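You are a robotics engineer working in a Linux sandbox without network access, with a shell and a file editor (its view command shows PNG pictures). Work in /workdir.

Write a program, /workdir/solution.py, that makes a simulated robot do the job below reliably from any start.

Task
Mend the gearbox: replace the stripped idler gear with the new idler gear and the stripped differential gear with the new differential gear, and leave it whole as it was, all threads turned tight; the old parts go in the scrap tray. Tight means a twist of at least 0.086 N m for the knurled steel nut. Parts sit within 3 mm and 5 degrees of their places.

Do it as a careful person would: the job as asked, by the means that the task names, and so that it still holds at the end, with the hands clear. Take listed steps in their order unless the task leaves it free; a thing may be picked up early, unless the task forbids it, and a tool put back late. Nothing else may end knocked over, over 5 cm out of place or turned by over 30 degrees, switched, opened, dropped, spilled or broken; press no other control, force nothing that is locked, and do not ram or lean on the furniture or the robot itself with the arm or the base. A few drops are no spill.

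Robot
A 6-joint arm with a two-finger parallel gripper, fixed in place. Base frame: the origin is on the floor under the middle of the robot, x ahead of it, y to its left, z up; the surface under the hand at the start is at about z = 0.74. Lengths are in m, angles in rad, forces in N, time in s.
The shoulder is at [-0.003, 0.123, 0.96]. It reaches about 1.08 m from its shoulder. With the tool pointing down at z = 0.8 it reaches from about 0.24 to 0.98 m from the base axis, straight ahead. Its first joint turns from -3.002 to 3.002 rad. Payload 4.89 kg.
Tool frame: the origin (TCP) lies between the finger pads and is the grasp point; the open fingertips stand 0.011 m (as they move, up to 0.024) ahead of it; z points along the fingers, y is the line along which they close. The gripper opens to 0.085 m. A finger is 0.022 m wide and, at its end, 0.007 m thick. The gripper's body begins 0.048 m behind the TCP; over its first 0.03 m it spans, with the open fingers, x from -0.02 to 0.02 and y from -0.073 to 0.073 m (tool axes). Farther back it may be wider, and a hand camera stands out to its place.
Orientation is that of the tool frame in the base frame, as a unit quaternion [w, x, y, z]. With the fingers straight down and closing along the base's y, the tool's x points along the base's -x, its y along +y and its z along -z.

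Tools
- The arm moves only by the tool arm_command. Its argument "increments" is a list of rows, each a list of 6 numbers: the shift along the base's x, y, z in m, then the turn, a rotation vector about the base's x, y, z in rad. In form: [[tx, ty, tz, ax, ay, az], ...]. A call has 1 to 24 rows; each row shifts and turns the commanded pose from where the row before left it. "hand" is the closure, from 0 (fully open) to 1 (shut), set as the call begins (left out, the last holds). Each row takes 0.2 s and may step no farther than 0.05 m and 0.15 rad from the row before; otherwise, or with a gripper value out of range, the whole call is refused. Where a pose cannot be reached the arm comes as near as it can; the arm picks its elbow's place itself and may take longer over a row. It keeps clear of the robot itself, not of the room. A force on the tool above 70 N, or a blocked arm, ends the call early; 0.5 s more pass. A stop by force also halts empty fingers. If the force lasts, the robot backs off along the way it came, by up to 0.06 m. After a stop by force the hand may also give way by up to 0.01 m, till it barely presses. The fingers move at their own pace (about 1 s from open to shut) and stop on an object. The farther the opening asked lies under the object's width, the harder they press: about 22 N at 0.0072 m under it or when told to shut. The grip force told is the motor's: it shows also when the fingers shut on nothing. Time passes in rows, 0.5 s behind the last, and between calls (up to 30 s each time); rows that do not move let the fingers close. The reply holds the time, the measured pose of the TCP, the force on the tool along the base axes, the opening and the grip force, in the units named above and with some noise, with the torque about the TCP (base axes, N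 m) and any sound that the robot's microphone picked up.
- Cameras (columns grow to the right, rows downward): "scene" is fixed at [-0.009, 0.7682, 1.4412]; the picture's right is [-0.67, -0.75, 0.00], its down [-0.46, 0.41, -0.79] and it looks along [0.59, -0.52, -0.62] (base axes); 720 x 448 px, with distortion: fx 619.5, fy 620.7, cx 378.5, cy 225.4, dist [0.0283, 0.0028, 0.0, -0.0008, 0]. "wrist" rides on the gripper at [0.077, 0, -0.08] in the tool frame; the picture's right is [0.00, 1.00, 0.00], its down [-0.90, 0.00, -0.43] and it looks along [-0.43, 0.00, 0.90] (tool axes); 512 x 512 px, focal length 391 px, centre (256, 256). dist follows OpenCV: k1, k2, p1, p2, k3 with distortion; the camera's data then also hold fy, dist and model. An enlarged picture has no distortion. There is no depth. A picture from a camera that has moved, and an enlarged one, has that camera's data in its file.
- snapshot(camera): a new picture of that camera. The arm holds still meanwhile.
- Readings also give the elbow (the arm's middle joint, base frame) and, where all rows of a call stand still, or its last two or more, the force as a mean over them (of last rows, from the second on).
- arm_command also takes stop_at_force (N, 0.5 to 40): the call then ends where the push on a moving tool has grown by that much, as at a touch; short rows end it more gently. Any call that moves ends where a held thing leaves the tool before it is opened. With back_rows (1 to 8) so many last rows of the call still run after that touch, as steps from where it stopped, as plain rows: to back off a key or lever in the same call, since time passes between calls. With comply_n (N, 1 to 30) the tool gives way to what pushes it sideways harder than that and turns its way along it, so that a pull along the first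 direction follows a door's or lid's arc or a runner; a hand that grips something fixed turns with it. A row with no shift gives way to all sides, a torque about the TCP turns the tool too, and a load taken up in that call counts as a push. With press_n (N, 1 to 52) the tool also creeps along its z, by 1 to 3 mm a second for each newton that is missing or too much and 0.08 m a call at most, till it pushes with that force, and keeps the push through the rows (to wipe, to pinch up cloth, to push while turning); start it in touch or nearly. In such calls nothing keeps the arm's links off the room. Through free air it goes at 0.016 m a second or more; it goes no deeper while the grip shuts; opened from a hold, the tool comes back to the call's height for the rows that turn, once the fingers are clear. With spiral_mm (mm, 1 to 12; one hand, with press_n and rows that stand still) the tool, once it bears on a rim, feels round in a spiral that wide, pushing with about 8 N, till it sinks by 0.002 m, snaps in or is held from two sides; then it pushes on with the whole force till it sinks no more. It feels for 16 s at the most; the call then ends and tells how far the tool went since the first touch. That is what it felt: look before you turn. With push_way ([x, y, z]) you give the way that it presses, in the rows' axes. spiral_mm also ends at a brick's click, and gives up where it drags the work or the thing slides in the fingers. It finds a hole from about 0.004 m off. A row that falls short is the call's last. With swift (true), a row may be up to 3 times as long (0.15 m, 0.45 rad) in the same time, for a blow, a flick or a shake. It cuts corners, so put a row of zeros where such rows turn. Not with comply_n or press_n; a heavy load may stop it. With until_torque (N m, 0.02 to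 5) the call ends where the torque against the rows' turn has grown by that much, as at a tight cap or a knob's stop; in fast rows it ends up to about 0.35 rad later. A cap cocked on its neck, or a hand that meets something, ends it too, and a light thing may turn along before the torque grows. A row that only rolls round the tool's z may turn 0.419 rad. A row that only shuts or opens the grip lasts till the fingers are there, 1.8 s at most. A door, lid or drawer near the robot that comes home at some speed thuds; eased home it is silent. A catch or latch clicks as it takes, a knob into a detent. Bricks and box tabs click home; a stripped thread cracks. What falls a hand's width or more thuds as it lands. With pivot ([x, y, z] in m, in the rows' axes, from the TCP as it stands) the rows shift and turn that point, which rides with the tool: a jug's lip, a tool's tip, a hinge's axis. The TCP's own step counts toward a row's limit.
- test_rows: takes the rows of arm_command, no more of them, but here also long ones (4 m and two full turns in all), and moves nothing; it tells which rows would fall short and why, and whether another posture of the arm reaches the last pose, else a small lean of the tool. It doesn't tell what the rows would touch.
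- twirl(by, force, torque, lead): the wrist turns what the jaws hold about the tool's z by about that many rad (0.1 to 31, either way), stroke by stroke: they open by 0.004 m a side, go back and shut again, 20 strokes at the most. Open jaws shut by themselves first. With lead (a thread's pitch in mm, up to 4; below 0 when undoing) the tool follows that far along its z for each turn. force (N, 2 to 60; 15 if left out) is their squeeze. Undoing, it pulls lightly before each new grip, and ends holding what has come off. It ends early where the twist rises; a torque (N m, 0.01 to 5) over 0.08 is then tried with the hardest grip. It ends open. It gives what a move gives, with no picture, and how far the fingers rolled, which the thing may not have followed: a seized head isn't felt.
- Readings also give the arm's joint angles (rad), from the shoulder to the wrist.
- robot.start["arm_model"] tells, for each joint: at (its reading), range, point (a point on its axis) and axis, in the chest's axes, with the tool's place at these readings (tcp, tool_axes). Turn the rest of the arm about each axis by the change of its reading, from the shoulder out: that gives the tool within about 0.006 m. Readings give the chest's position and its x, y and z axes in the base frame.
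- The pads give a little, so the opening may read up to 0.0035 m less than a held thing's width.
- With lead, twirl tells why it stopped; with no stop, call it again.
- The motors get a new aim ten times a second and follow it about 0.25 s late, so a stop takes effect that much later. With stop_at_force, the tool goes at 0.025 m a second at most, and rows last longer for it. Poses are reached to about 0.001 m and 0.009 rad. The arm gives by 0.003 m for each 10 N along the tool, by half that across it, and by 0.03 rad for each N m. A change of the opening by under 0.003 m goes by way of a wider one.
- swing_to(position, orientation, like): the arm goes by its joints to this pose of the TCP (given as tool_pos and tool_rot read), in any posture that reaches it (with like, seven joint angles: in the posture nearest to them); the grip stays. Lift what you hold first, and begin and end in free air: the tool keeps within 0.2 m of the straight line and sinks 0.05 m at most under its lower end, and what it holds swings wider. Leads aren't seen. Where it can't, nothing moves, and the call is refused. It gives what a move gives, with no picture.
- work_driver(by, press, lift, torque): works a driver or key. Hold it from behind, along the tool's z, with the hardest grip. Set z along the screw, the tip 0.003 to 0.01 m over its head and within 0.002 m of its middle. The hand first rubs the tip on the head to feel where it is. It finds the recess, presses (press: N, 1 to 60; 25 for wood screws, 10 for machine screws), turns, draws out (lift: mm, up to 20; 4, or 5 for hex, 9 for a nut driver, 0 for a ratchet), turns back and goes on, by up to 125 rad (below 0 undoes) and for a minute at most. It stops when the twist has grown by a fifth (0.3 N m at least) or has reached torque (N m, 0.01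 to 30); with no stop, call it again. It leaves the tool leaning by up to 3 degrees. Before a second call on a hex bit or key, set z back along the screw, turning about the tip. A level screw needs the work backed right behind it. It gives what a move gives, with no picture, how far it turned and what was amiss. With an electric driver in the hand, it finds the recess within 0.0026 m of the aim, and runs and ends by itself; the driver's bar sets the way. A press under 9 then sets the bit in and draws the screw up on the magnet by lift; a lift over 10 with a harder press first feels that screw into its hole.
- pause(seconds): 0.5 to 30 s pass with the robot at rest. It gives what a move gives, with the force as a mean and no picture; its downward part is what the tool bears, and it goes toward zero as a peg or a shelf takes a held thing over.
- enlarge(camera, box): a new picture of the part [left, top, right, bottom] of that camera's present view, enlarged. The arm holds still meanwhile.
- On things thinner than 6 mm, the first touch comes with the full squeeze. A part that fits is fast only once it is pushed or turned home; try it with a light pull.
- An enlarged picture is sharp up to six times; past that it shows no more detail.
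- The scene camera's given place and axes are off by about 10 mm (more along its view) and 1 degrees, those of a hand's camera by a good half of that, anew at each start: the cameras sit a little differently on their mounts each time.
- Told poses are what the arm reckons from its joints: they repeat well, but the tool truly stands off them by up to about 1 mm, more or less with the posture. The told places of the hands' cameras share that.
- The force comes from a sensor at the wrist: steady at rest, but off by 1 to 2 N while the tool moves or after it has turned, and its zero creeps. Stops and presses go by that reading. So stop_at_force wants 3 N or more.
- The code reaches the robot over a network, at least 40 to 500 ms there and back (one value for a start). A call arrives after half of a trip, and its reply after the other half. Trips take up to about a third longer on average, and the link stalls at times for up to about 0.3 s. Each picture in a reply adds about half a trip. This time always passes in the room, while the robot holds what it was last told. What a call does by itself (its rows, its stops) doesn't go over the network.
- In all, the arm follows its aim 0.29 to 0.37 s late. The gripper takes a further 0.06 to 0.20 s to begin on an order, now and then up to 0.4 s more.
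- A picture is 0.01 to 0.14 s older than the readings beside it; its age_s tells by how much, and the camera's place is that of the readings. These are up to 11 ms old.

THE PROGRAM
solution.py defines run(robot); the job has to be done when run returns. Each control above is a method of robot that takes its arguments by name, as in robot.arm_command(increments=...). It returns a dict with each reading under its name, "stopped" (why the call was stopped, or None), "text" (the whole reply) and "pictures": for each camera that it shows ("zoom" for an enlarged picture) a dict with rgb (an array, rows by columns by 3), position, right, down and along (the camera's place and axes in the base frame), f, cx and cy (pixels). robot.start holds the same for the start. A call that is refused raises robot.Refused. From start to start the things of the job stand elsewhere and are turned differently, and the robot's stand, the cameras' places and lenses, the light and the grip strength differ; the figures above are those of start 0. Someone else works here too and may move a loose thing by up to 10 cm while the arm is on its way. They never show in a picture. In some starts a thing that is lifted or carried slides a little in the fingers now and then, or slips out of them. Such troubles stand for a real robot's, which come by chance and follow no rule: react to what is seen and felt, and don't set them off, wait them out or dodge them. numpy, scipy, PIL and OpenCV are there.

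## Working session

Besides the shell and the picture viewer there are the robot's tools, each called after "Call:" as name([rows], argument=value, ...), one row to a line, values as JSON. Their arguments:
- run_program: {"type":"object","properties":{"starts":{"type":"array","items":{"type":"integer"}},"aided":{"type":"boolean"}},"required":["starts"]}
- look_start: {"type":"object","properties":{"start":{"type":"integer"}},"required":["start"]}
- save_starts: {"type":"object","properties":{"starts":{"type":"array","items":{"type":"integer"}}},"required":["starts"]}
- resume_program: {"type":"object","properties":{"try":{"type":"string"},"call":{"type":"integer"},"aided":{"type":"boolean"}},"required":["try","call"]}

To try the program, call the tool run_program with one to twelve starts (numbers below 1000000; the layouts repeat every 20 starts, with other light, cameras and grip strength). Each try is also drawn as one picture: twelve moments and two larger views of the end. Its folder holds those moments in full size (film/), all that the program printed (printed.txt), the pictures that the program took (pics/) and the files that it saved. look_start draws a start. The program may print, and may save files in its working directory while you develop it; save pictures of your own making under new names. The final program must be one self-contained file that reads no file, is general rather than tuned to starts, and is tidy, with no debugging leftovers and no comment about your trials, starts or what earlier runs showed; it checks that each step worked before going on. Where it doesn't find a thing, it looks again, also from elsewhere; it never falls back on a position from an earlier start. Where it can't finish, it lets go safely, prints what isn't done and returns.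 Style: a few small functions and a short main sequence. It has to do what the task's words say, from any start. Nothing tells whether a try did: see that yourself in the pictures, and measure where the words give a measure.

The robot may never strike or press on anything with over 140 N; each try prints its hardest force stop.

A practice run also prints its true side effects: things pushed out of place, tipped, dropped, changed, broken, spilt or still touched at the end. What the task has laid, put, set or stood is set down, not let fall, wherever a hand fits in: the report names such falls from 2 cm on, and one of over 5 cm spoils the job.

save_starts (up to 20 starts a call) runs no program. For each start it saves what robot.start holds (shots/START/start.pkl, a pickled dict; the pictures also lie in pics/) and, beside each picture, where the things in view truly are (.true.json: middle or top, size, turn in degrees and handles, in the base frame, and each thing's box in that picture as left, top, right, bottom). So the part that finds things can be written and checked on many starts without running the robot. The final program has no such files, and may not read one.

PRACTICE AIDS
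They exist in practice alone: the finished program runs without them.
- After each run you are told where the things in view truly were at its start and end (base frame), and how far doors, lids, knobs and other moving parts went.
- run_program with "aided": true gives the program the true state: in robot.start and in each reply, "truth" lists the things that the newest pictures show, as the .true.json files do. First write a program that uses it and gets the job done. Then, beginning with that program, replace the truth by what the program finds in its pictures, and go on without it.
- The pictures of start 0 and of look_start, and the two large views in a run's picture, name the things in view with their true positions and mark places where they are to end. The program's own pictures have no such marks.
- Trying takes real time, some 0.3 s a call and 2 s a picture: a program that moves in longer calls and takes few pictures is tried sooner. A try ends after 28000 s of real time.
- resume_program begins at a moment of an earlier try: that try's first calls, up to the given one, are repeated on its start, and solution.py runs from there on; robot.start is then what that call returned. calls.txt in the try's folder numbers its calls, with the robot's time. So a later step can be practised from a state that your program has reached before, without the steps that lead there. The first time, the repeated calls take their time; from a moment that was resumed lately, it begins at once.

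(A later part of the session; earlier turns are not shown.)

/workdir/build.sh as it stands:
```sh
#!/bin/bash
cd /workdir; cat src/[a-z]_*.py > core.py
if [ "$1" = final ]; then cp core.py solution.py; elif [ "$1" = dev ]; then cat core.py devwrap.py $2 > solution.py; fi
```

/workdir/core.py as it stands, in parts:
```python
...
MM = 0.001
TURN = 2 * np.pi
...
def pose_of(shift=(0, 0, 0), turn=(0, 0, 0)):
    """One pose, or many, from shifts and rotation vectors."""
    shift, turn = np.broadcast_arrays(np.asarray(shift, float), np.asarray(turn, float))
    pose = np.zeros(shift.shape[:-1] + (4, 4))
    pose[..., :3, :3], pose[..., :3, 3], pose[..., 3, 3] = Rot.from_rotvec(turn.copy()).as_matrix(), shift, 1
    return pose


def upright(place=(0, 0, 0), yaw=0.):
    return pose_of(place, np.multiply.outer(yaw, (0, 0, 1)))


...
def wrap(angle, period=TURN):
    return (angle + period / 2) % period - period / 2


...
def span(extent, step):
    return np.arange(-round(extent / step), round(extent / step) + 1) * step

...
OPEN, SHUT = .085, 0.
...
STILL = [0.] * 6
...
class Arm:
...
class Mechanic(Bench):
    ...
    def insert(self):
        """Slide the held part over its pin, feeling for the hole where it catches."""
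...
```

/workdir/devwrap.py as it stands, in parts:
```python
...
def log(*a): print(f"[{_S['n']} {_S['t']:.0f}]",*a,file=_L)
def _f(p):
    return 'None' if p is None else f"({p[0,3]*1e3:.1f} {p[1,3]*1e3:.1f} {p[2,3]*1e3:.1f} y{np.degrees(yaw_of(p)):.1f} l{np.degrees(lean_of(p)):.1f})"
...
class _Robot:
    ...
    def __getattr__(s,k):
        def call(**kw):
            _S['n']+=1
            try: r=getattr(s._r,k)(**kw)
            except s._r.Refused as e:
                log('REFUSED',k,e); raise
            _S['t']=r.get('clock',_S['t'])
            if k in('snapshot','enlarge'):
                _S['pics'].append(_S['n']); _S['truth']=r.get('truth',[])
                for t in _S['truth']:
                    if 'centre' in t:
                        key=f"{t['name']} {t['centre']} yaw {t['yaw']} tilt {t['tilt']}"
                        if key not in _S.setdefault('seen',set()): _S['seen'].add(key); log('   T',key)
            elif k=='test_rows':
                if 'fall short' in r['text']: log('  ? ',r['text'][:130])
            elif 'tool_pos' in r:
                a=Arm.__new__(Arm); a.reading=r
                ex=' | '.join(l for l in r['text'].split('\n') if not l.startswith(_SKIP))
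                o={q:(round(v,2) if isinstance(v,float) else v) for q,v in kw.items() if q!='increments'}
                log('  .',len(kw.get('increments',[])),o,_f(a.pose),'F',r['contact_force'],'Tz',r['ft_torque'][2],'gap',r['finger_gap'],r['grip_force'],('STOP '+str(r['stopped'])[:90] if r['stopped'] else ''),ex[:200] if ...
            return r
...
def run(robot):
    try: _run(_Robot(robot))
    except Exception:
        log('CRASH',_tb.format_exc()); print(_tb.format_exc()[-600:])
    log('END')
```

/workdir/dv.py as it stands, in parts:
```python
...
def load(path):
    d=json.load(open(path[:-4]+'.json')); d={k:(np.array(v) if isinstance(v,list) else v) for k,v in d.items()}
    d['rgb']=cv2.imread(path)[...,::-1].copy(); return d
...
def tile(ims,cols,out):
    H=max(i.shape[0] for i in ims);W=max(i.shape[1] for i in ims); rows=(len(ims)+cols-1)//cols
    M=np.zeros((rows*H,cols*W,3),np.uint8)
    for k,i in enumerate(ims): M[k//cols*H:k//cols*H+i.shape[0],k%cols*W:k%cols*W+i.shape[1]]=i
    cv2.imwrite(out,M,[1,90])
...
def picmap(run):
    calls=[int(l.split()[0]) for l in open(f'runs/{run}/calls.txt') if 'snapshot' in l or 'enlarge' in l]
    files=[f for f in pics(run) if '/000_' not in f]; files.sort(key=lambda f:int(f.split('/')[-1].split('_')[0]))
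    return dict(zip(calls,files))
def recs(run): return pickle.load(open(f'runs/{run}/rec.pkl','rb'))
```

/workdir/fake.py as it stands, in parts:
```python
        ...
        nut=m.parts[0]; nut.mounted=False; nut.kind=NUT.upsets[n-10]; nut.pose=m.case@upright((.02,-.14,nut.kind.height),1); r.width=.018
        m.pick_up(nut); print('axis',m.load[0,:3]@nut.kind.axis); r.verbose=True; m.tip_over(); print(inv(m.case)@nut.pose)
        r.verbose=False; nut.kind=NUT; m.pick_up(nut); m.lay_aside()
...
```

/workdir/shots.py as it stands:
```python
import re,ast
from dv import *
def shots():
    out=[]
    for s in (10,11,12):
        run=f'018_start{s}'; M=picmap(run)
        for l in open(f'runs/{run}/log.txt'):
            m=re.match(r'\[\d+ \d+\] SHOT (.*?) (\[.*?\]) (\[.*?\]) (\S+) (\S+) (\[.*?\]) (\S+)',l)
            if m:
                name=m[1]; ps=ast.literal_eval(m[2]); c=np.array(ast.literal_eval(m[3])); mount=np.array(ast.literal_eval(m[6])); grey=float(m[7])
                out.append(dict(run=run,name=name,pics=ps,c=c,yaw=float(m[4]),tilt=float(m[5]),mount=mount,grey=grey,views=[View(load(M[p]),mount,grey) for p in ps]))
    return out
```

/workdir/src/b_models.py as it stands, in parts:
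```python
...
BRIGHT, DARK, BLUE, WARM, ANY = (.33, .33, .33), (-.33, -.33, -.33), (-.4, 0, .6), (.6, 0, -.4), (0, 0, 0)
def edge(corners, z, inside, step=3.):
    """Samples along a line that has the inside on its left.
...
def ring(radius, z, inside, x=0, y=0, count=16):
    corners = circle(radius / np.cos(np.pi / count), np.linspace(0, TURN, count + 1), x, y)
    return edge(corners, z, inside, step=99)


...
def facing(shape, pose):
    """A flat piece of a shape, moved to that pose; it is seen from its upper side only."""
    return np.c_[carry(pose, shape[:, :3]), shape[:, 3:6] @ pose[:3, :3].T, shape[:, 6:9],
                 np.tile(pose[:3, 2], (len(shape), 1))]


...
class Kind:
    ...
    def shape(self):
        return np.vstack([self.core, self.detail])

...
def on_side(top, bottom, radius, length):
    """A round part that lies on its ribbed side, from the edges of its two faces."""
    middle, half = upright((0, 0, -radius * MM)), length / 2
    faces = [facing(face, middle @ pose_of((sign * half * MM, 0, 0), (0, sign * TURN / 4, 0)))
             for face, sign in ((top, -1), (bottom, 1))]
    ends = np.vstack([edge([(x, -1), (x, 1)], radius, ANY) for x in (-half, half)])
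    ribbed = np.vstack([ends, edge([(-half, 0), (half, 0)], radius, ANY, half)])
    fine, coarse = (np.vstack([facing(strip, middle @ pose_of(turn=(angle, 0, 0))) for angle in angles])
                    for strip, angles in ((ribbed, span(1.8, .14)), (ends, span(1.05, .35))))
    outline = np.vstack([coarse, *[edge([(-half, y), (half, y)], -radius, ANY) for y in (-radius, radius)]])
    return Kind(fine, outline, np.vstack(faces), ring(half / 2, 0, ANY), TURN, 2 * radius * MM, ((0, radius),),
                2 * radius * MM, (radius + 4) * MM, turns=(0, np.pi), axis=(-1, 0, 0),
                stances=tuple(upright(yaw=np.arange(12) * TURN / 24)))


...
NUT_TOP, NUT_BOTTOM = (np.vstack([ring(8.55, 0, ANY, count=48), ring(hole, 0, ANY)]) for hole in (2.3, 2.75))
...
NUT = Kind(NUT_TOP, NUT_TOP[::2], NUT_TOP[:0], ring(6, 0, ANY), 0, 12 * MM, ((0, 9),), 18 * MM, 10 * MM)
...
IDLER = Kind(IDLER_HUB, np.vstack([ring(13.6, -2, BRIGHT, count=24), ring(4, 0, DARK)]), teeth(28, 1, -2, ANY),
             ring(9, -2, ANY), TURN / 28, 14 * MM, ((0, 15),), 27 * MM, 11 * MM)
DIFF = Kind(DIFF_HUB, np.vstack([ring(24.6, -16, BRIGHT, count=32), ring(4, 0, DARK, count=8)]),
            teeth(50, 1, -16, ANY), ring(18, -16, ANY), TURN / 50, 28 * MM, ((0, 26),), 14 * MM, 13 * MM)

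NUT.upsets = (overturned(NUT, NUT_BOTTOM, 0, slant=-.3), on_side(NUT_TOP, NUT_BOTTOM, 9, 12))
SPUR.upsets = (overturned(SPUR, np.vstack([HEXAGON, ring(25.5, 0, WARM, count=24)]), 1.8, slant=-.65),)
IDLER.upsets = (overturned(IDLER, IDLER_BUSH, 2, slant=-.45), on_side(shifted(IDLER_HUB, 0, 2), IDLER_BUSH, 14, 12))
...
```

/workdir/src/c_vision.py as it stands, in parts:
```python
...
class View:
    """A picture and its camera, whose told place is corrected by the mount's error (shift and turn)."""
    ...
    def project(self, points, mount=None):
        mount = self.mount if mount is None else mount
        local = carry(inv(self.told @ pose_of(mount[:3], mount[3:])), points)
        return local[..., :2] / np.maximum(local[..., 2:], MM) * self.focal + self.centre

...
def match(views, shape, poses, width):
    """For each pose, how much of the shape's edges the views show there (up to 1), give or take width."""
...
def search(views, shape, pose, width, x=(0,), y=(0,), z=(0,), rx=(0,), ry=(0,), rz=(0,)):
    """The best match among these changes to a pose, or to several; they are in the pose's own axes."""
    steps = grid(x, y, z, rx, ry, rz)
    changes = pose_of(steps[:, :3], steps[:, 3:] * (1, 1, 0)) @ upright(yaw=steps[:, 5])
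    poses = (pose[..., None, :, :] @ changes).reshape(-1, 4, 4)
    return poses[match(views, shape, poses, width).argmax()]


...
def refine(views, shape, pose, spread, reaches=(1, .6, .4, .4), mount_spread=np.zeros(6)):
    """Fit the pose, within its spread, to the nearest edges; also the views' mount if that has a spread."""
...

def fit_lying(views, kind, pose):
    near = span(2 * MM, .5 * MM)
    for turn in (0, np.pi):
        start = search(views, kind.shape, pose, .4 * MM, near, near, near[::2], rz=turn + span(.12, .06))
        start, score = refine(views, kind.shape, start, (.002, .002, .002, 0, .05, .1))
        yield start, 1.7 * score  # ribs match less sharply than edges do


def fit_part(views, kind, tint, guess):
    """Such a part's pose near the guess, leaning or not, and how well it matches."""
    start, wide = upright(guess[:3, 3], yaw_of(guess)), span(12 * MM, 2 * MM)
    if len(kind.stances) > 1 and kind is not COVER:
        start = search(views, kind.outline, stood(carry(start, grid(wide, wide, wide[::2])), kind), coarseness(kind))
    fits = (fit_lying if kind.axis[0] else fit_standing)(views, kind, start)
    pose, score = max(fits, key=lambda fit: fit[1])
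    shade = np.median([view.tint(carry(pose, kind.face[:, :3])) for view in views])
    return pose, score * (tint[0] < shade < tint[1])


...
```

View /workdir/v/a.jpg

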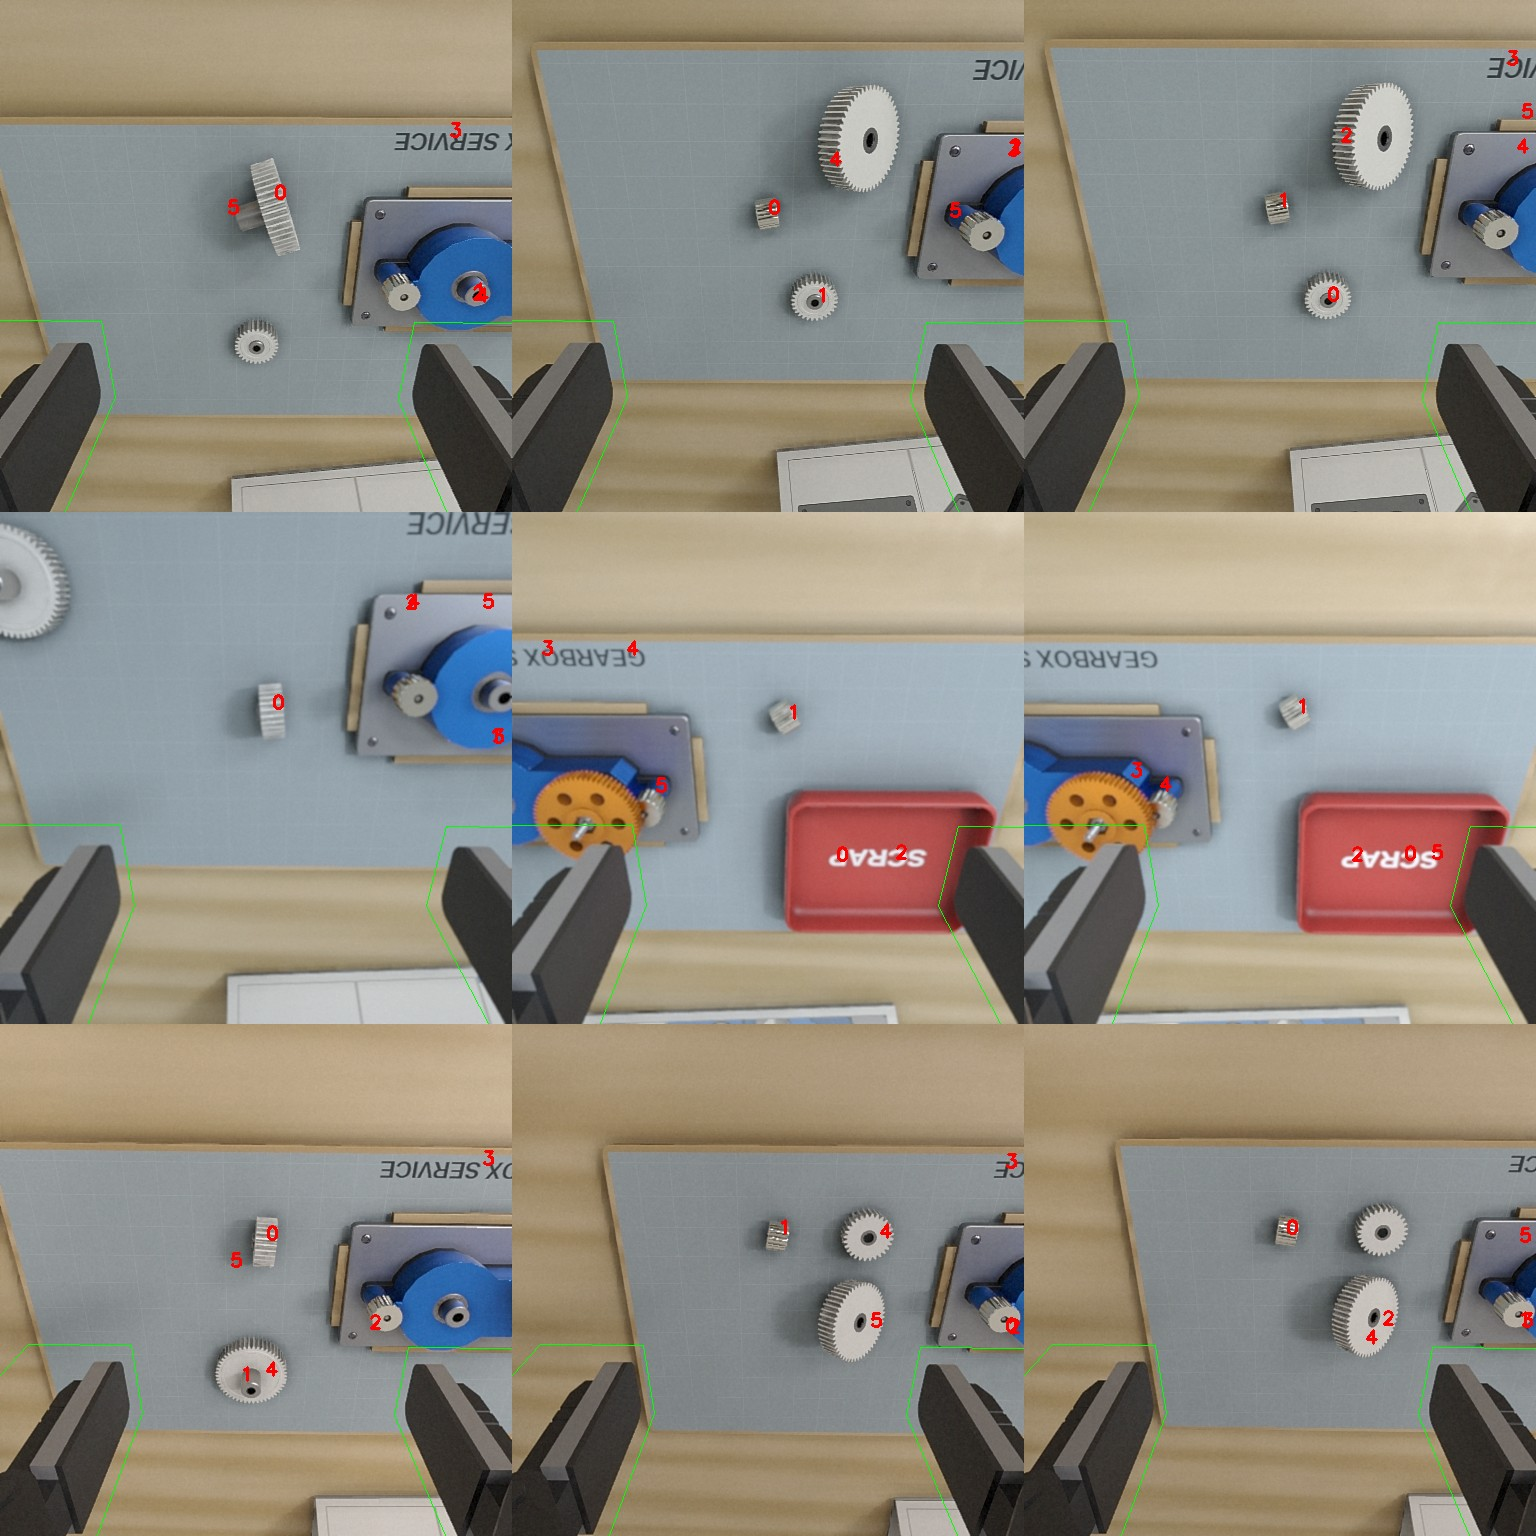

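```bash
cd /workdir && cat > t21.py <<'E'
from shots import *
from multiprocessing import Pool
S=[s for s in shots() if s['tilt']==90]
AZ=[-27,-35,146,-175,34,-147,-94,-99,81]
run='015_start7'; M=picmap(run); r=[r for r in recs(run) if r[2]==[402,405]][0]
S.append(dict(run=run,name='nut',c=np.array([.193,-.527,.758]),views=[View(load(M[p]),r[3]) for p in r[2]])); AZ.append(-94)
def one(i):
    s=S[i]; rng=np.random.default_rng(i); n=s['name']; v=s['views']
    k=(NUT if 'nut' in n else IDLER if 'idler' in n else DIFF).upsets[1]; out=[]
    for t in range(4):
        pose,sc=fit_part(v,k,(-9,9),upright((*(s['c'][:2]+rng.uniform(-.004,.004,2)*(1 if k.height>.04 else 2)),.749+k.height+rng.uniform(-.008,.008)),rng.uniform(0,6))); ax=pose[:3,:3]@k.axis
        d=match(v,k.detail,pose@upright(yaw=np.array([0,np.pi])),.3*MM)
        out.append(f"{sc:.2f} z{(pose[2,3]-.749-k.height)*1e3:+.1f} az{np.degrees(wrap(np.arctan2(ax[1],ax[0])-np.radians(AZ[i]))):+4.0f} d{d[0]-d[1]:+.3f}")
    return f"{s['run'][-2:]} {n[:8]:8} "+' | '.join(out)
with Pool(2) as p:
    for t in p.map(one,range(len(S))): print(t)
E
python3 - <<'E'
p='/workdir/src/c_vision.py'; s=open(p).read()
a=s.index("def fit_lying"); b=s.index("def fit_part")
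s=s[:a]+'''def fit_lying(views, kind, start):
    near = span(2 * MM, .5 * MM)
    pose = search(views, kind.core[::3], start, MM, 2 * near, 2 * near, span(12 * MM, 1.5 * MM), rz=span(.13, .13))
    for turn in (0, np.pi):
        start = search(views, kind.shape, pose, .4 * MM, near, near, near[::2], rz=turn + span(.12, .06))
        start, score = refine(views, kind.shape, start, (.002, .002, .002, 0, .05, .1))
        yield search(views, kind.detail, start, .3 * MM, rz=(0, np.pi)), 1.7 * score  # ribs match less than edges


'''+s[b:]
open(p,'w').write(s)
E
./build.sh dev; OMP_NUM_THREADS=1 python3 t21.py
```

```text
10 new diff 0.53 z-0.8 az  +1 d+0.268 | 0.54 z-0.7 az  +1 d+0.272 | 0.54 z-0.8 az  +1 d+0.266 | 0.53 z-0.9 az  +1 d+0.267
10 spur gea 0.64 z-0.7 az  +0 d+0.028 | 0.64 z-0.7 az  +0 d+0.029 | 0.65 z-0.7 az  +0 d+0.022 | 0.64 z-0.7 az  +0 d+0.028
10 spur gea 0.66 z-0.3 az  -0 d+0.000 | 0.66 z-0.3 az  -0 d+0.000 | 0.66 z-0.3 az+180 d+0.000 | 0.66 z-0.3 az  -0 d+0.000
11 new idle 0.27 z+15.7 az-177 d+0.129 | 0.58 z-1.0 az  -1 d+0.194 | 0.54 z-1.4 az  +2 d+0.132 | 0.24 z+17.5 az-179 d+0.083
11 spur gea 0.57 z-2.1 az  +0 d+0.005 | 0.62 z-1.3 az  -0 d+0.008 | 0.58 z-2.2 az  +0 d+0.004 | 0.61 z-1.1 az  -0 d+0.006
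11 spur gea 0.58 z-1.2 az  -0 d+0.014 | 0.59 z-1.2 az  -0 d+0.009 | 0.58 z-1.2 az  -0 d+0.011 | 0.58 z-1.2 az  -0 d+0.014
12 new idle 0.61 z-0.3 az  +0 d+0.219 | 0.60 z-0.3 az  +0 d+0.217 | 0.60 z-0.3 az  +0 d+0.219 | 0.31 z+16.1 az-178 d+0.154
12 spur gea 0.63 z-0.2 az  -0 d+0.012 | 0.62 z-0.2 az  -0 d+0.012 | 0.63 z-0.1 az  +0 d+0.013 | 0.63 z-0.2 az  -0 d+0.012
12 spur gea 0.65 z-0.2 az  -0 d+0.017 | 0.64 z-0.2 az  -0 d+0.014 | 0.65 z-0.2 az  -0 d+0.017 | 0.65 z-0.2 az  -0 d+0.017
t7 nut      0.36 z+10.6 az+176 d+0.015 | 0.40 z+10.4 az  -0 d+0.004 | 0.21 z-15.5 az -92 d+0.000 | 0.21 z-15.5 az -92 d+0.000
```

```bash
cd /workdir && python3 - <<'E'
p='/workdir/src/c_vision.py'; s=open(p).read()
a=s.index("def fit_lying"); b=s.index("def fit_part")
s=s[:a]+'''def fit_lying(views, kind, start):
    wide, near = span(8 * MM, MM), span(MM, .5 * MM)
    for turn in (0, np.pi):
        pose = search(views, kind.shape[::3], start, .8 * MM, wide, wide, 2 * wide, rz=turn + span(.13, .13))
        pose = search(views, kind.shape, pose, .4 * MM, near, near, 2 * near, rz=span(.12, .04))
        pose, score = refine(views, kind.shape, pose, (.002, .002, .002, 0, .05, .1))
        yield search(views, kind.detail, pose, .3 * MM, rz=(0, np.pi)), 1.7 * score  # ribs match less than edges


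'''+s[b:]
open(p,'w').write(s)
E
./build.sh dev; OMP_NUM_THREADS=1 python3 t21.py; python3 - <<'E'
import sys; sys.path.insert(0,'/workdir')
from shots import *
ims=[]
for s in shots():
    if 'nut' in s['name'] and s['tilt']==90:
        for v in s['views']:
            c=v.project(s['c']).astype(int); ims.append(cv2.resize(v.rgb[c[1]-90:c[1]+90,c[0]-90:c[0]+90,::-1].astype(np.uint8),(320,320),interpolation=cv2.INTER_CUBIC))
M=picmap('015_start7')
for n in (402,405): ims.append(cv2.resize(cv2.imread(M[n]),(320,320),interpolation=cv2.INTER_AREA))
tile(ims,6,'v/a.jpg')
E
```

```text
10 new diff 0.47 z+0.1 az  +1 d+0.220 | 0.49 z-2.3 az  +1 d+0.187 | 0.50 z-0.1 az  +1 d+0.230 | 0.53 z-1.3 az  +0 d+0.261
10 spur gea 0.64 z-0.7 az  +0 d+0.027 | 0.64 z-0.7 az  +0 d+0.025 | 0.65 z-0.7 az  +0 d+0.018 | 0.64 z-0.7 az  +0 d+0.029
10 spur gea 0.66 z-0.3 az+180 d+0.000 | 0.66 z-0.3 az+180 d+0.001 | 0.66 z-0.3 az+180 d+0.000 | 0.66 z-0.3 az  -0 d+0.000
11 new idle 0.58 z-1.0 az  -0 d+0.203 | 0.56 z-0.8 az  +0 d+0.202 | 0.58 z-1.0 az  -1 d+0.193 | 0.53 z-1.4 az  +3 d+0.139
11 spur gea 0.58 z-2.1 az  -0 d+0.005 | 0.45 z-1.6 az  +1 d+0.009 | 0.61 z-1.5 az  +1 d+0.006 | 0.61 z-1.2 az  -0 d+0.007
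11 spur gea 0.58 z-1.2 az  -0 d+0.014 | 0.58 z-1.2 az  -0 d+0.009 | 0.58 z-1.1 az  -0 d+0.016 | 0.58 z-1.2 az  -0 d+0.013
12 new idle 0.61 z-0.3 az  +0 d+0.219 | 0.61 z-0.3 az  +0 d+0.217 | 0.53 z+0.5 az  -1 d+0.057 | 0.60 z-0.3 az  +0 d+0.220
12 spur gea 0.63 z-0.2 az  +0 d+0.014 | 0.63 z-0.2 az  -0 d+0.012 | 0.63 z-0.3 az  -0 d+0.013 | 0.63 z-0.2 az  -0 d+0.011
12 spur gea 0.64 z-0.2 az  -0 d+0.015 | 0.65 z-0.2 az  -0 d+0.016 | 0.63 z-0.3 az  -0 d+0.017 | 0.64 z-0.2 az  -0 d+0.015
t7 nut      0.64 z+0.4 az+179 d+0.021 | 0.57 z+1.7 az-180 d+0.002 | 0.25 z-16.8 az +89 d+0.001 | 0.25 z-18.0 az +91 d+0.003
```

View /workdir/v/a.jpg

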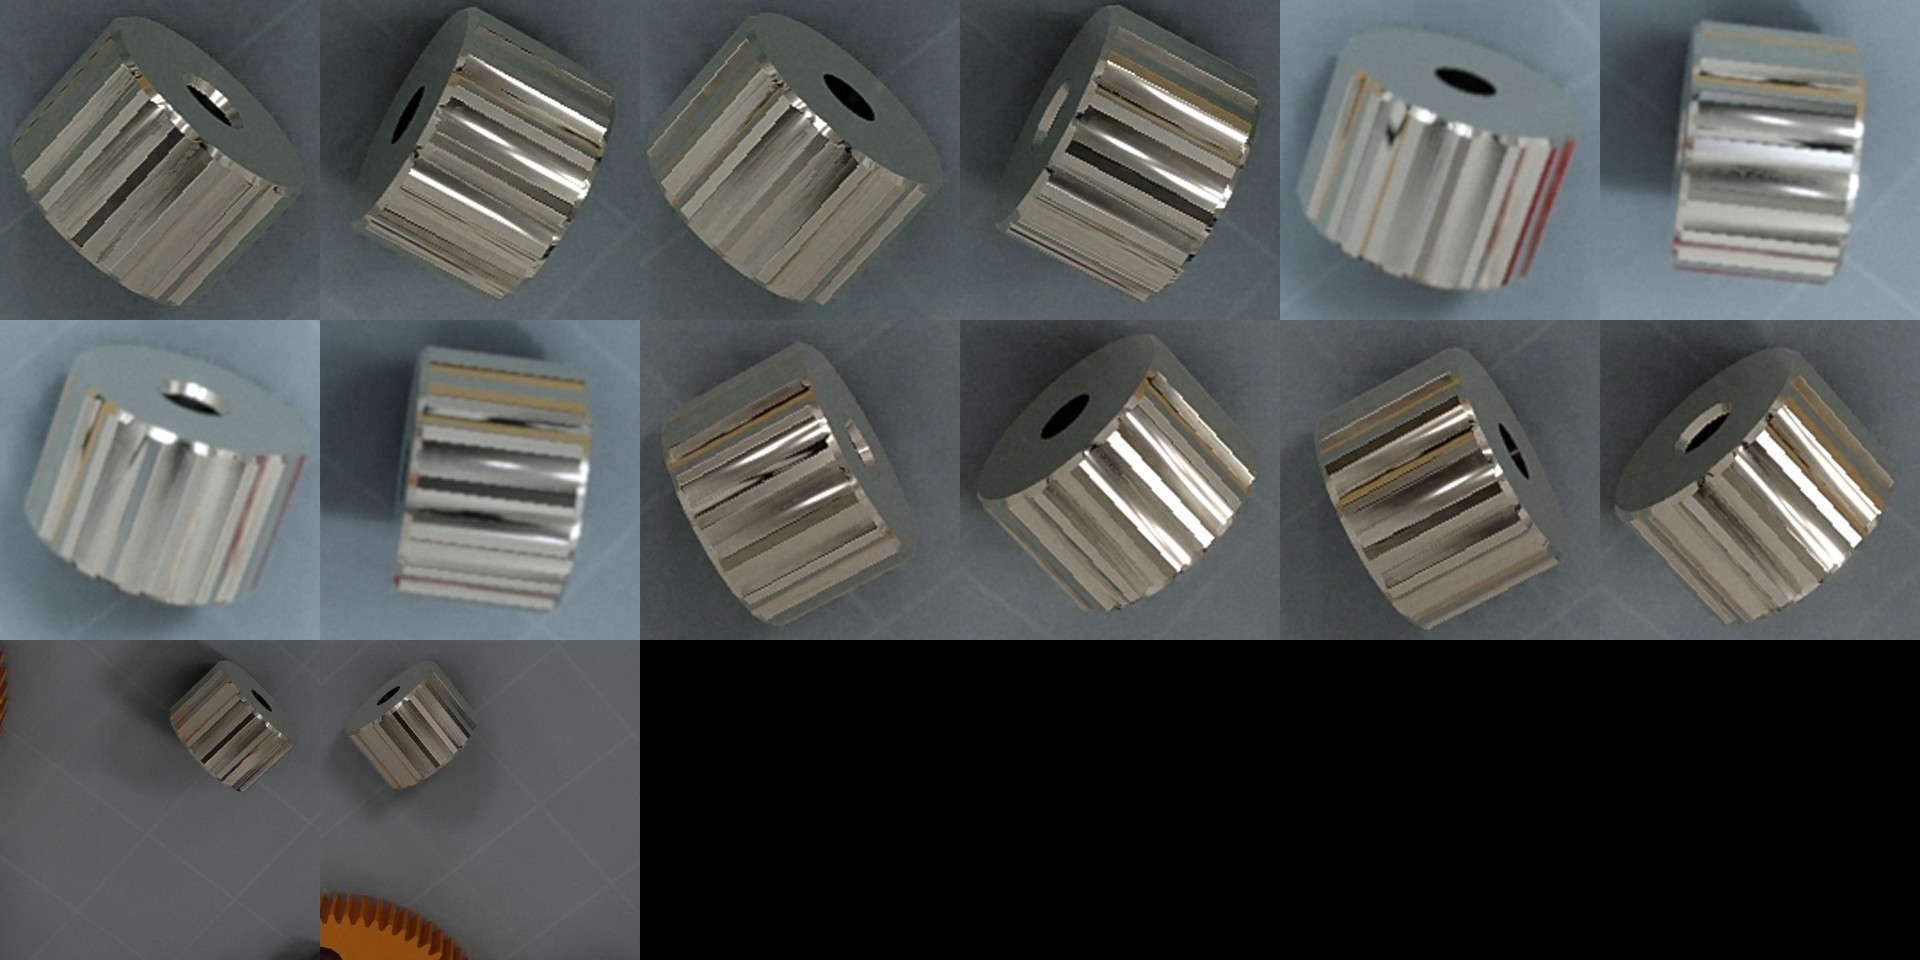

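```bash
cd /workdir && python3 - <<'E'
p='/workdir/src/b_models.py'; s=open(p).read()
s=s.replace("on_side(NUT_TOP, NUT_BOTTOM, 9, 12))","\n              on_side(*(np.vstack([NUT_TOP[:48], hole]) for hole in (ring(2.3, 0, DARK), ring(2.75, 0, BRIGHT))), 9, 12))").replace("slant=-.3), \n","slant=-.3),\n")
s=s.replace('''    ends = np.vstack([edge([(x, -1), (x, 1)], radius, ANY) for x in (-half, half)])
    ribbed = np.vstack([ends, edge([(-half, 0), (half, 0)], radius, ANY, half)])
    fine, coarse = (np.vstack([facing(strip, middle @ pose_of(turn=(angle, 0, 0))) for angle in angles])
                    for strip, angles in ((ribbed, span(1.8, .14)), (ends, span(1.05, .35))))
''','''    strip = np.vstack([edge([(x, -1), (x, 1)], radius, ANY) for x in (-half, half)]
                      + [edge([(-half, 0), (half, 0)], radius, ANY, half)])
    fine, coarse = (np.vstack([facing(strip, middle @ pose_of(turn=(angle, 0, 0))) for angle in angles])
                    for angles in (span(1.8, .14), span(1.05, .35)))
''')
open(p,'w').write(s)
E
./build.sh dev; sed -i 's/AZ.append(-94)/AZ.append(86)/' t21.py; OMP_NUM_THREADS=1 python3 t21.py; OMP_NUM_THREADS=1 python3 t19.py
```

```text
10 new diff 0.24 z+18.5 az -97 d+0.160 | 0.25 z+22.7 az -96 d+0.140 | 0.21 z+22.9 az-100 d+0.106 | 0.19 z+15.7 az-111 d+0.159
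10 spur gea 0.60 z-0.7 az  +0 d+0.145 | 0.59 z-0.7 az  +0 d+0.155 | 0.58 z-0.6 az  +0 d+0.151 | 0.60 z-0.7 az  +1 d+0.161
10 spur gea 0.66 z-0.3 az  -0 d+0.263 | 0.66 z-0.3 az  -0 d+0.263 | 0.66 z-0.3 az  -0 d+0.263 | 0.66 z-0.3 az  -0 d+0.263
11 new idle 0.20 z-21.4 az-179 d+0.035 | 0.14 z-25.6 az +83 d+0.010 | 0.24 z+13.8 az -94 d+0.042 | 0.26 z+13.8 az +87 d+0.070
11 spur gea 0.44 z-2.0 az  +0 d+0.133 | 0.56 z-1.4 az  -0 d+0.146 | 0.56 z-1.3 az  -0 d+0.147 | 0.55 z-1.2 az  -0 d+0.140
11 spur gea 0.48 z-1.2 az  -0 d+0.019 | 0.48 z-1.3 az  -0 d+0.022 | 0.47 z-1.1 az  -0 d+0.011 | 0.48 z-1.2 az  -0 d+0.020
12 new idle 0.17 z-29.0 az -77 d+0.054 | 0.16 z-24.7 az -80 d+0.058 | 0.12 z-22.7 az +87 d+0.030 | 0.23 z+9.1 az -93 d+0.051
12 spur gea 0.61 z-0.2 az  +0 d+0.211 | 0.61 z-0.2 az  +0 d+0.212 | 0.61 z-0.2 az  +0 d+0.213 | 0.60 z-0.1 az  +0 d+0.212
12 spur gea 0.61 z-0.2 az  -0 d+0.191 | 0.62 z-0.2 az  -0 d+0.193 | 0.62 z-0.2 az  -0 d+0.193 | 0.61 z-0.2 az  -0 d+0.191
t7 nut      0.63 z+0.2 az  -1 d+0.275 | 0.58 z+2.0 az  -0 d+0.241 | 0.61 z+1.1 az  -0 d+0.263 | 0.23 z-4.4 az  +0 d+0.029
10 new differen 90   8s [3, -5, 0] [-101, 55, 0] [-55, 91, 40] [-81, 35, 0] [-29, 67, 0] [-9, 87, 0]
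10 spur gear's  90   6s [19, 63, 0] [-1, -1, 0] [-79, 133, 0] [-42, 69, 20] [-78, 117, 20] [-41, 81, 0]
10 spur gear's  90   7s [21, 67, 0] [-1, -1, 0] [-39, 85, 0] [-87, 35, 0] [-74, 68, 20] [-40, 72, 20]
11 new idler ge 90   4s [116, -11, 20] [102, -4, 40] [130, -19, 0] [104, 71, 0] [2, 1, 0] [28, 9, 0]
11 spur gear's  90   6s [37, -101, 0] [77, -99, 0] [-1, 1, 0] [-5, -114, 0] [-5, -92, 0] [-7, -85, 20]
11 spur gear's  90   7s [79, -102, 0] [41, -104, 0] [1, 1, 0] [-3, -95, 0] [-3, -119, 0] [-1, -145, 0]
12 new idler ge 90   4s [-38, 129, 0] [-40, 107, 0] [2, -5, 0] [-40, 75, 0] [110, -3, 0] [84, -23, 0]
12 spur gear's  90   6s [-15, 138, 0] [65, 104, 0] [3, -2, 0] [-20, 126, 20] [0, 52, 0] [59, 62, 0]
12 spur gear's  90   6s [2, 0, 0] [-16, 140, 0] [68, 108, 0] [60, 60, 0] [24, 108, 0] [48, 38, 0]
```

```bash
cd /workdir && python3 - <<'E'
p='/workdir/src/b_models.py'; s=open(p).read()
s=s.replace('''    strip = np.vstack([edge([(x, -1), (x, 1)], radius, ANY) for x in (-half, half)]
                      + [edge([(-half, 0), (half, 0)], radius, ANY, half)])
    fine, coarse = (np.vstack([facing(strip, middle @ pose_of(turn=(angle, 0, 0))) for angle in angles])
                    for angles in (span(1.8, .14), span(1.05, .35)))
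''','''    ends = np.vstack([edge([(x, -1), (x, 1)], radius, ANY) for x in (-half, half)])
    ribbed = np.vstack([ends, edge([(-half, 0), (half, 0)], radius, ANY, half)])
    fine, coarse = (np.vstack([facing(strip, middle @ pose_of(turn=(angle, 0, 0))) for angle in angles])
                    for strip, angles in ((ribbed, span(1.8, .14)), (ends, span(1.05, .35))))
''')
open(p,'w').write(s)
p='/workdir/src/c_vision.py'; s=open(p).read()
s=s.replace("    for turn in (0, np.pi):\n        pose = search(views, kind.shape[::3]","    for turn in np.arange(4) * TURN / 4:\n        pose = search(views, kind.shape[::3]")
open(p,'w').write(s)
E
./build.sh dev; time OMP_NUM_THREADS=1 python3 t21.py
```

```text
10 new diff 0.47 z+0.1 az  +1 d+0.220 | 0.49 z-2.3 az  +1 d+0.187 | 0.50 z-0.1 az  +1 d+0.230 | 0.53 z-1.3 az  +0 d+0.261
10 spur gea 0.60 z-0.7 az  +0 d+0.156 | 0.59 z-0.7 az  +0 d+0.155 | 0.60 z-0.7 az  +0 d+0.144 | 0.60 z-0.7 az  +1 d+0.161
10 spur gea 0.66 z-0.3 az  -0 d+0.263 | 0.66 z-0.3 az  -0 d+0.263 | 0.66 z-0.3 az  -0 d+0.263 | 0.66 z-0.3 az  -0 d+0.263
11 new idle 0.58 z-1.0 az  -0 d+0.203 | 0.56 z-0.8 az  +0 d+0.202 | 0.58 z-1.0 az  -1 d+0.193 | 0.53 z-1.4 az  +3 d+0.139
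11 spur gea 0.44 z-2.0 az  +0 d+0.133 | 0.56 z-1.4 az  -0 d+0.146 | 0.56 z-1.3 az  +0 d+0.142 | 0.55 z-1.2 az  -0 d+0.140
11 spur gea 0.48 z-1.2 az  -0 d+0.019 | 0.48 z-1.3 az  -0 d+0.022 | 0.47 z-1.1 az  -0 d+0.011 | 0.48 z-1.2 az  -0 d+0.020
12 new idle 0.61 z-0.3 az  +0 d+0.219 | 0.61 z-0.3 az  +0 d+0.217 | 0.53 z+0.5 az  -1 d+0.057 | 0.60 z-0.3 az  +0 d+0.220
12 spur gea 0.61 z-0.2 az  +0 d+0.211 | 0.61 z-0.2 az  +0 d+0.212 | 0.61 z-0.2 az  +0 d+0.213 | 0.60 z-0.1 az  +0 d+0.212
12 spur gea 0.61 z-0.2 az  -0 d+0.191 | 0.62 z-0.2 az  -0 d+0.193 | 0.62 z-0.2 az  -0 d+0.193 | 0.61 z-0.2 az  -0 d+0.191
t7 nut      0.63 z+0.2 az  -1 d+0.275 | 0.63 z+0.0 az  -1 d+0.274 | 0.28 z+3.5 az  -6 d+0.017 | 0.24 z-4.4 az  +0 d+0.029
real	3m52.180s
user	4m43.314s
sys	0m27.322s
```

```bash
cd /workdir && cat > t22.py <<'E'
# false accepts: wrong models on close pictures of other things
from dv import *
from multiprocessing import Pool
import random
jobs=[]
for run in ('015_start10','015_start11','015_start14','015_start7'):
    M=picmap(run); seen=set()
    for r in recs(run):
        if r[0]!='fit_held' and len(r[2])==2 and r[6]>.4 and 'nut' not in r[1] and r[1] not in seen:
            seen.add(r[1]); jobs.append((run,r[1],[M[p] for p in r[2]],r[3],r[5]))
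def one(j):
    run,name,files,mount,pose=j; v=[View(load(f),mount) for f in files]; out=[]
    rad={'spur gear':.022,'cover':.02}.get(name,.01 if 'idler' in name else .02)
    toward=v[0].told[:2,3]+v[1].told[:2,3]-2*pose[:2,3]; toward/=norm(toward)
    for K in (NUT,IDLER):
        if K is IDLER and 'idler' in name: continue
        for off in (0,rad):
            g=upright((*(pose[:2,3]+off*toward),pose[2,3]-.006))
            out.append([round(float(fit_part(v,k,(-9,9),g)[1]),2) for k in (K,*K.upsets)])
    return f"{run[4:]:8} {name[:14]:14} {out}"
with Pool(2) as p:
    for t in p.map(one,jobs[::2]): print(t)
E
OMP_NUM_THREADS=1 timeout 570 python3 t22.py
```

```text
start10  new idler gear [[0.29, 0.27, 0.17], [0.29, 0.27, 0.16]]
start10  spur gear      [[0.22, 0.24, 0.24], [0.22, 0.26, 0.15], [0.1, 0.11, 0.22], [0.09, 0.13, 0.23]]
start10  stripped idler [[0.27, 0.27, 0.14], [0.28, 0.29, 0.18]]
start11  new idler gear [[0.31, 0.29, 0.18], [0.3, 0.28, 0.17]]
start11  spur gear      [[0.27, 0.25, 0.16], [0.11, 0.17, 0.18], [0.1, 0.08, 0.22], [0.12, 0.13, 0.27]]
start11  stripped idler [[0.18, 0.16, 0.16], [0.08, 0.22, 0.18]]
start14  new idler gear [[0.29, 0.31, 0.15], [0.26, 0.27, 0.16]]
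start14  spur gear      [[0.25, 0.26, 0.16], [0.12, 0.13, 0.2], [0.07, 0.09, 0.23], [0.13, 0.14, 0.25]]
start14  stripped idler [[0.14, 0.22, 0.12], [0.11, 0.12, 0.18]]
start7   new idler gear [[0.28, 0.28, 0.17], [0.28, 0.28, 0.16]]
start7   spur gear      [[0.27, 0.25, 0.14], [0.08, 0.16, 0.16], [0.1, 0.07, 0.21], [0.12, 0.12, 0.18]]
start7   stripped idler [[0.12, 0.2, 0.16], [0.22, 0.2, 0.15]]
```

```bash
cd /workdir && cat > x2.py <<'E'

# practice only: let parts go in mid-carry to exercise the recovery
import random as _rnd
_R=_rnd.Random(); CHANCE=.3
_ps2=persist
def persist(m,step,part):
    if 'seeded' not in _S: _S['seeded']=1; _R.seed(str(m.robot.start['tool_pos'])+str(m.robot.start['pictures']['wrist']['rgb'][::50,::50].sum()))
    _S['drop']=_R.random()<CHANCE and step is not locate
    return _ps2(m,step,part)
_cm=Arm.command
def _command(s,rows,gap=None,**o):
    m=_S.get('m'); rows=np.array(rows,float)
    if _S.get('drop') and m and m.held and not o and norm(rows[:,:2].sum(0))>.015 and _R.random()<.7:
        _S['drop']=False; k=_R.randrange(len(rows)-1)
        if k: _cm(s,rows[:k])
        log('DROP',m.held.name,_f(inv(m.case)@s.pose)); _cm(s,rows[k:k+3],m.held.kind.width+.012); _cm(s,[STILL],SHUT)
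        s.reading=dict(s.reading,stopped='let go on purpose'); s.aim=s.pose; return False
    return _cm(s,rows,gap,**o)
Arm.command=_command
E
sed -i "s/                if 'fall short' in r\['text'\]: log('  ? ',r\['text'\]\[:130\])/                _S['short']=_S.get('short',0)+('fall short' in r['text'])/; s/    log('END')/    log('END',_S.get('short',0),'unreachable tests', f'cpu {_time.process_time():.0f}')/" devwrap.py
sed -i "s/m.pick_up(nut); print('axis'/m.pick_up(nut,nut.kind.slant); print('axis'/" fake.py
./build.sh dev x2.py; python3 fake.py | tail -42; python3 -c "import solution"; python3 -m pyflakes core.py 2>/dev/null; awk 'length>120' core.py
```

```text
3 [ -40.  -140.    55.2] yaw -74 lean 69 None None
7 [ -40.  -140.    29.2] yaw -74 lean 69 None 6
13 [ -40.  -140.     7.2] yaw -74 lean 69 None 3.5
1 [ -40.  -140.     7.2] yaw -74 lean 69 0.6478260869565217 None
4 [ -40.  -140.   109.2] yaw -74 lean 69 None None
10 [ -40.  -140.   109.2] yaw -74 lean 0 None None
[[-0.2335  0.9723  0.     -0.0463]
 [-0.9723 -0.2335  0.     -0.1187]
 [ 0.      0.      1.      0.012 ]
 [ 0.      0.      0.      1.    ]]
spur gear [   0. -140.   -2.] 0.0
cover's nut [   0. -140.    0.] -74.0
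cover's nut [   0. -140.    0.] -45.0
2 [  0.  14. 102.] yaw 90 lean 0 None None
8 [-50. 214. 102.] yaw 90 lean 0 None None
15 [-50. 214.  36.] yaw 90 lean 0 None 6
13 [-50. 214.  14.] yaw 90 lean 0 None 3.5
1 [-50. 214.  14.] yaw 90 lean 0 0.39075144508670523 None
cover [-50. 200.   6.] 0.0
stripped idler gear [ 60. 242.   6.] -0.0
stripped differential gear [ 60. 192.  20.] 0.0
axis -1.0
2 [  20.  -140.    65.6] yaw 57 lean 0 None None
6 [   5.  -140.   100.6] yaw 22 lean 0 None None
15 [ -40.  -140.   109.2] yaw -83 lean 0 None None
10 [ -40.  -140.   109.2] yaw -83 lean 69 None None
3 [ -40.  -140.    55.2] yaw -83 lean 69 None None
7 [ -40.  -140.    29.2] yaw -83 lean 69 None 6
13 [ -40.  -140.     7.2] yaw -83 lean 69 None 3.5
1 [ -40.  -140.     7.2] yaw -83 lean 69 0.6478260869565217 None
4 [ -40.  -140.   109.2] yaw -83 lean 69 None None
10 [ -40.  -140.   109.2] yaw -83 lean 0 None None
[[ 0.1297  0.9916  0.     -0.0425]
 [-0.9916  0.1297  0.     -0.121 ]
 [ 0.      0.      1.      0.018 ]
 [ 0.      0.      0.      1.    ]]
spur gear [   0. -140.   -2.] 0.0
cover's nut [   0. -140.    0.] -65.0
cover's nut [   0. -140.    0.] -45.0
cover [-50. 200.   6.] 0.0
stripped idler gear [ 60. 242.   6.] 0.0
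stripped differential gear [ 60. 192.  20.] 0.0
              on_side(*(np.vstack([NUT_TOP[:48], hole]) for hole in (ring(2.3, 0, DARK), ring(2.75, 0, BRIGHT))), 9, 12))
                points = view.beside(things, floor_in_view(view, level + kind.height, 4 * MM if kind is COVER else 2 * MM))
                poses, scores = spot_part(view, kind, part.tint, points[(ground > level - 15 * MM) & (ground < level + .1)])
```

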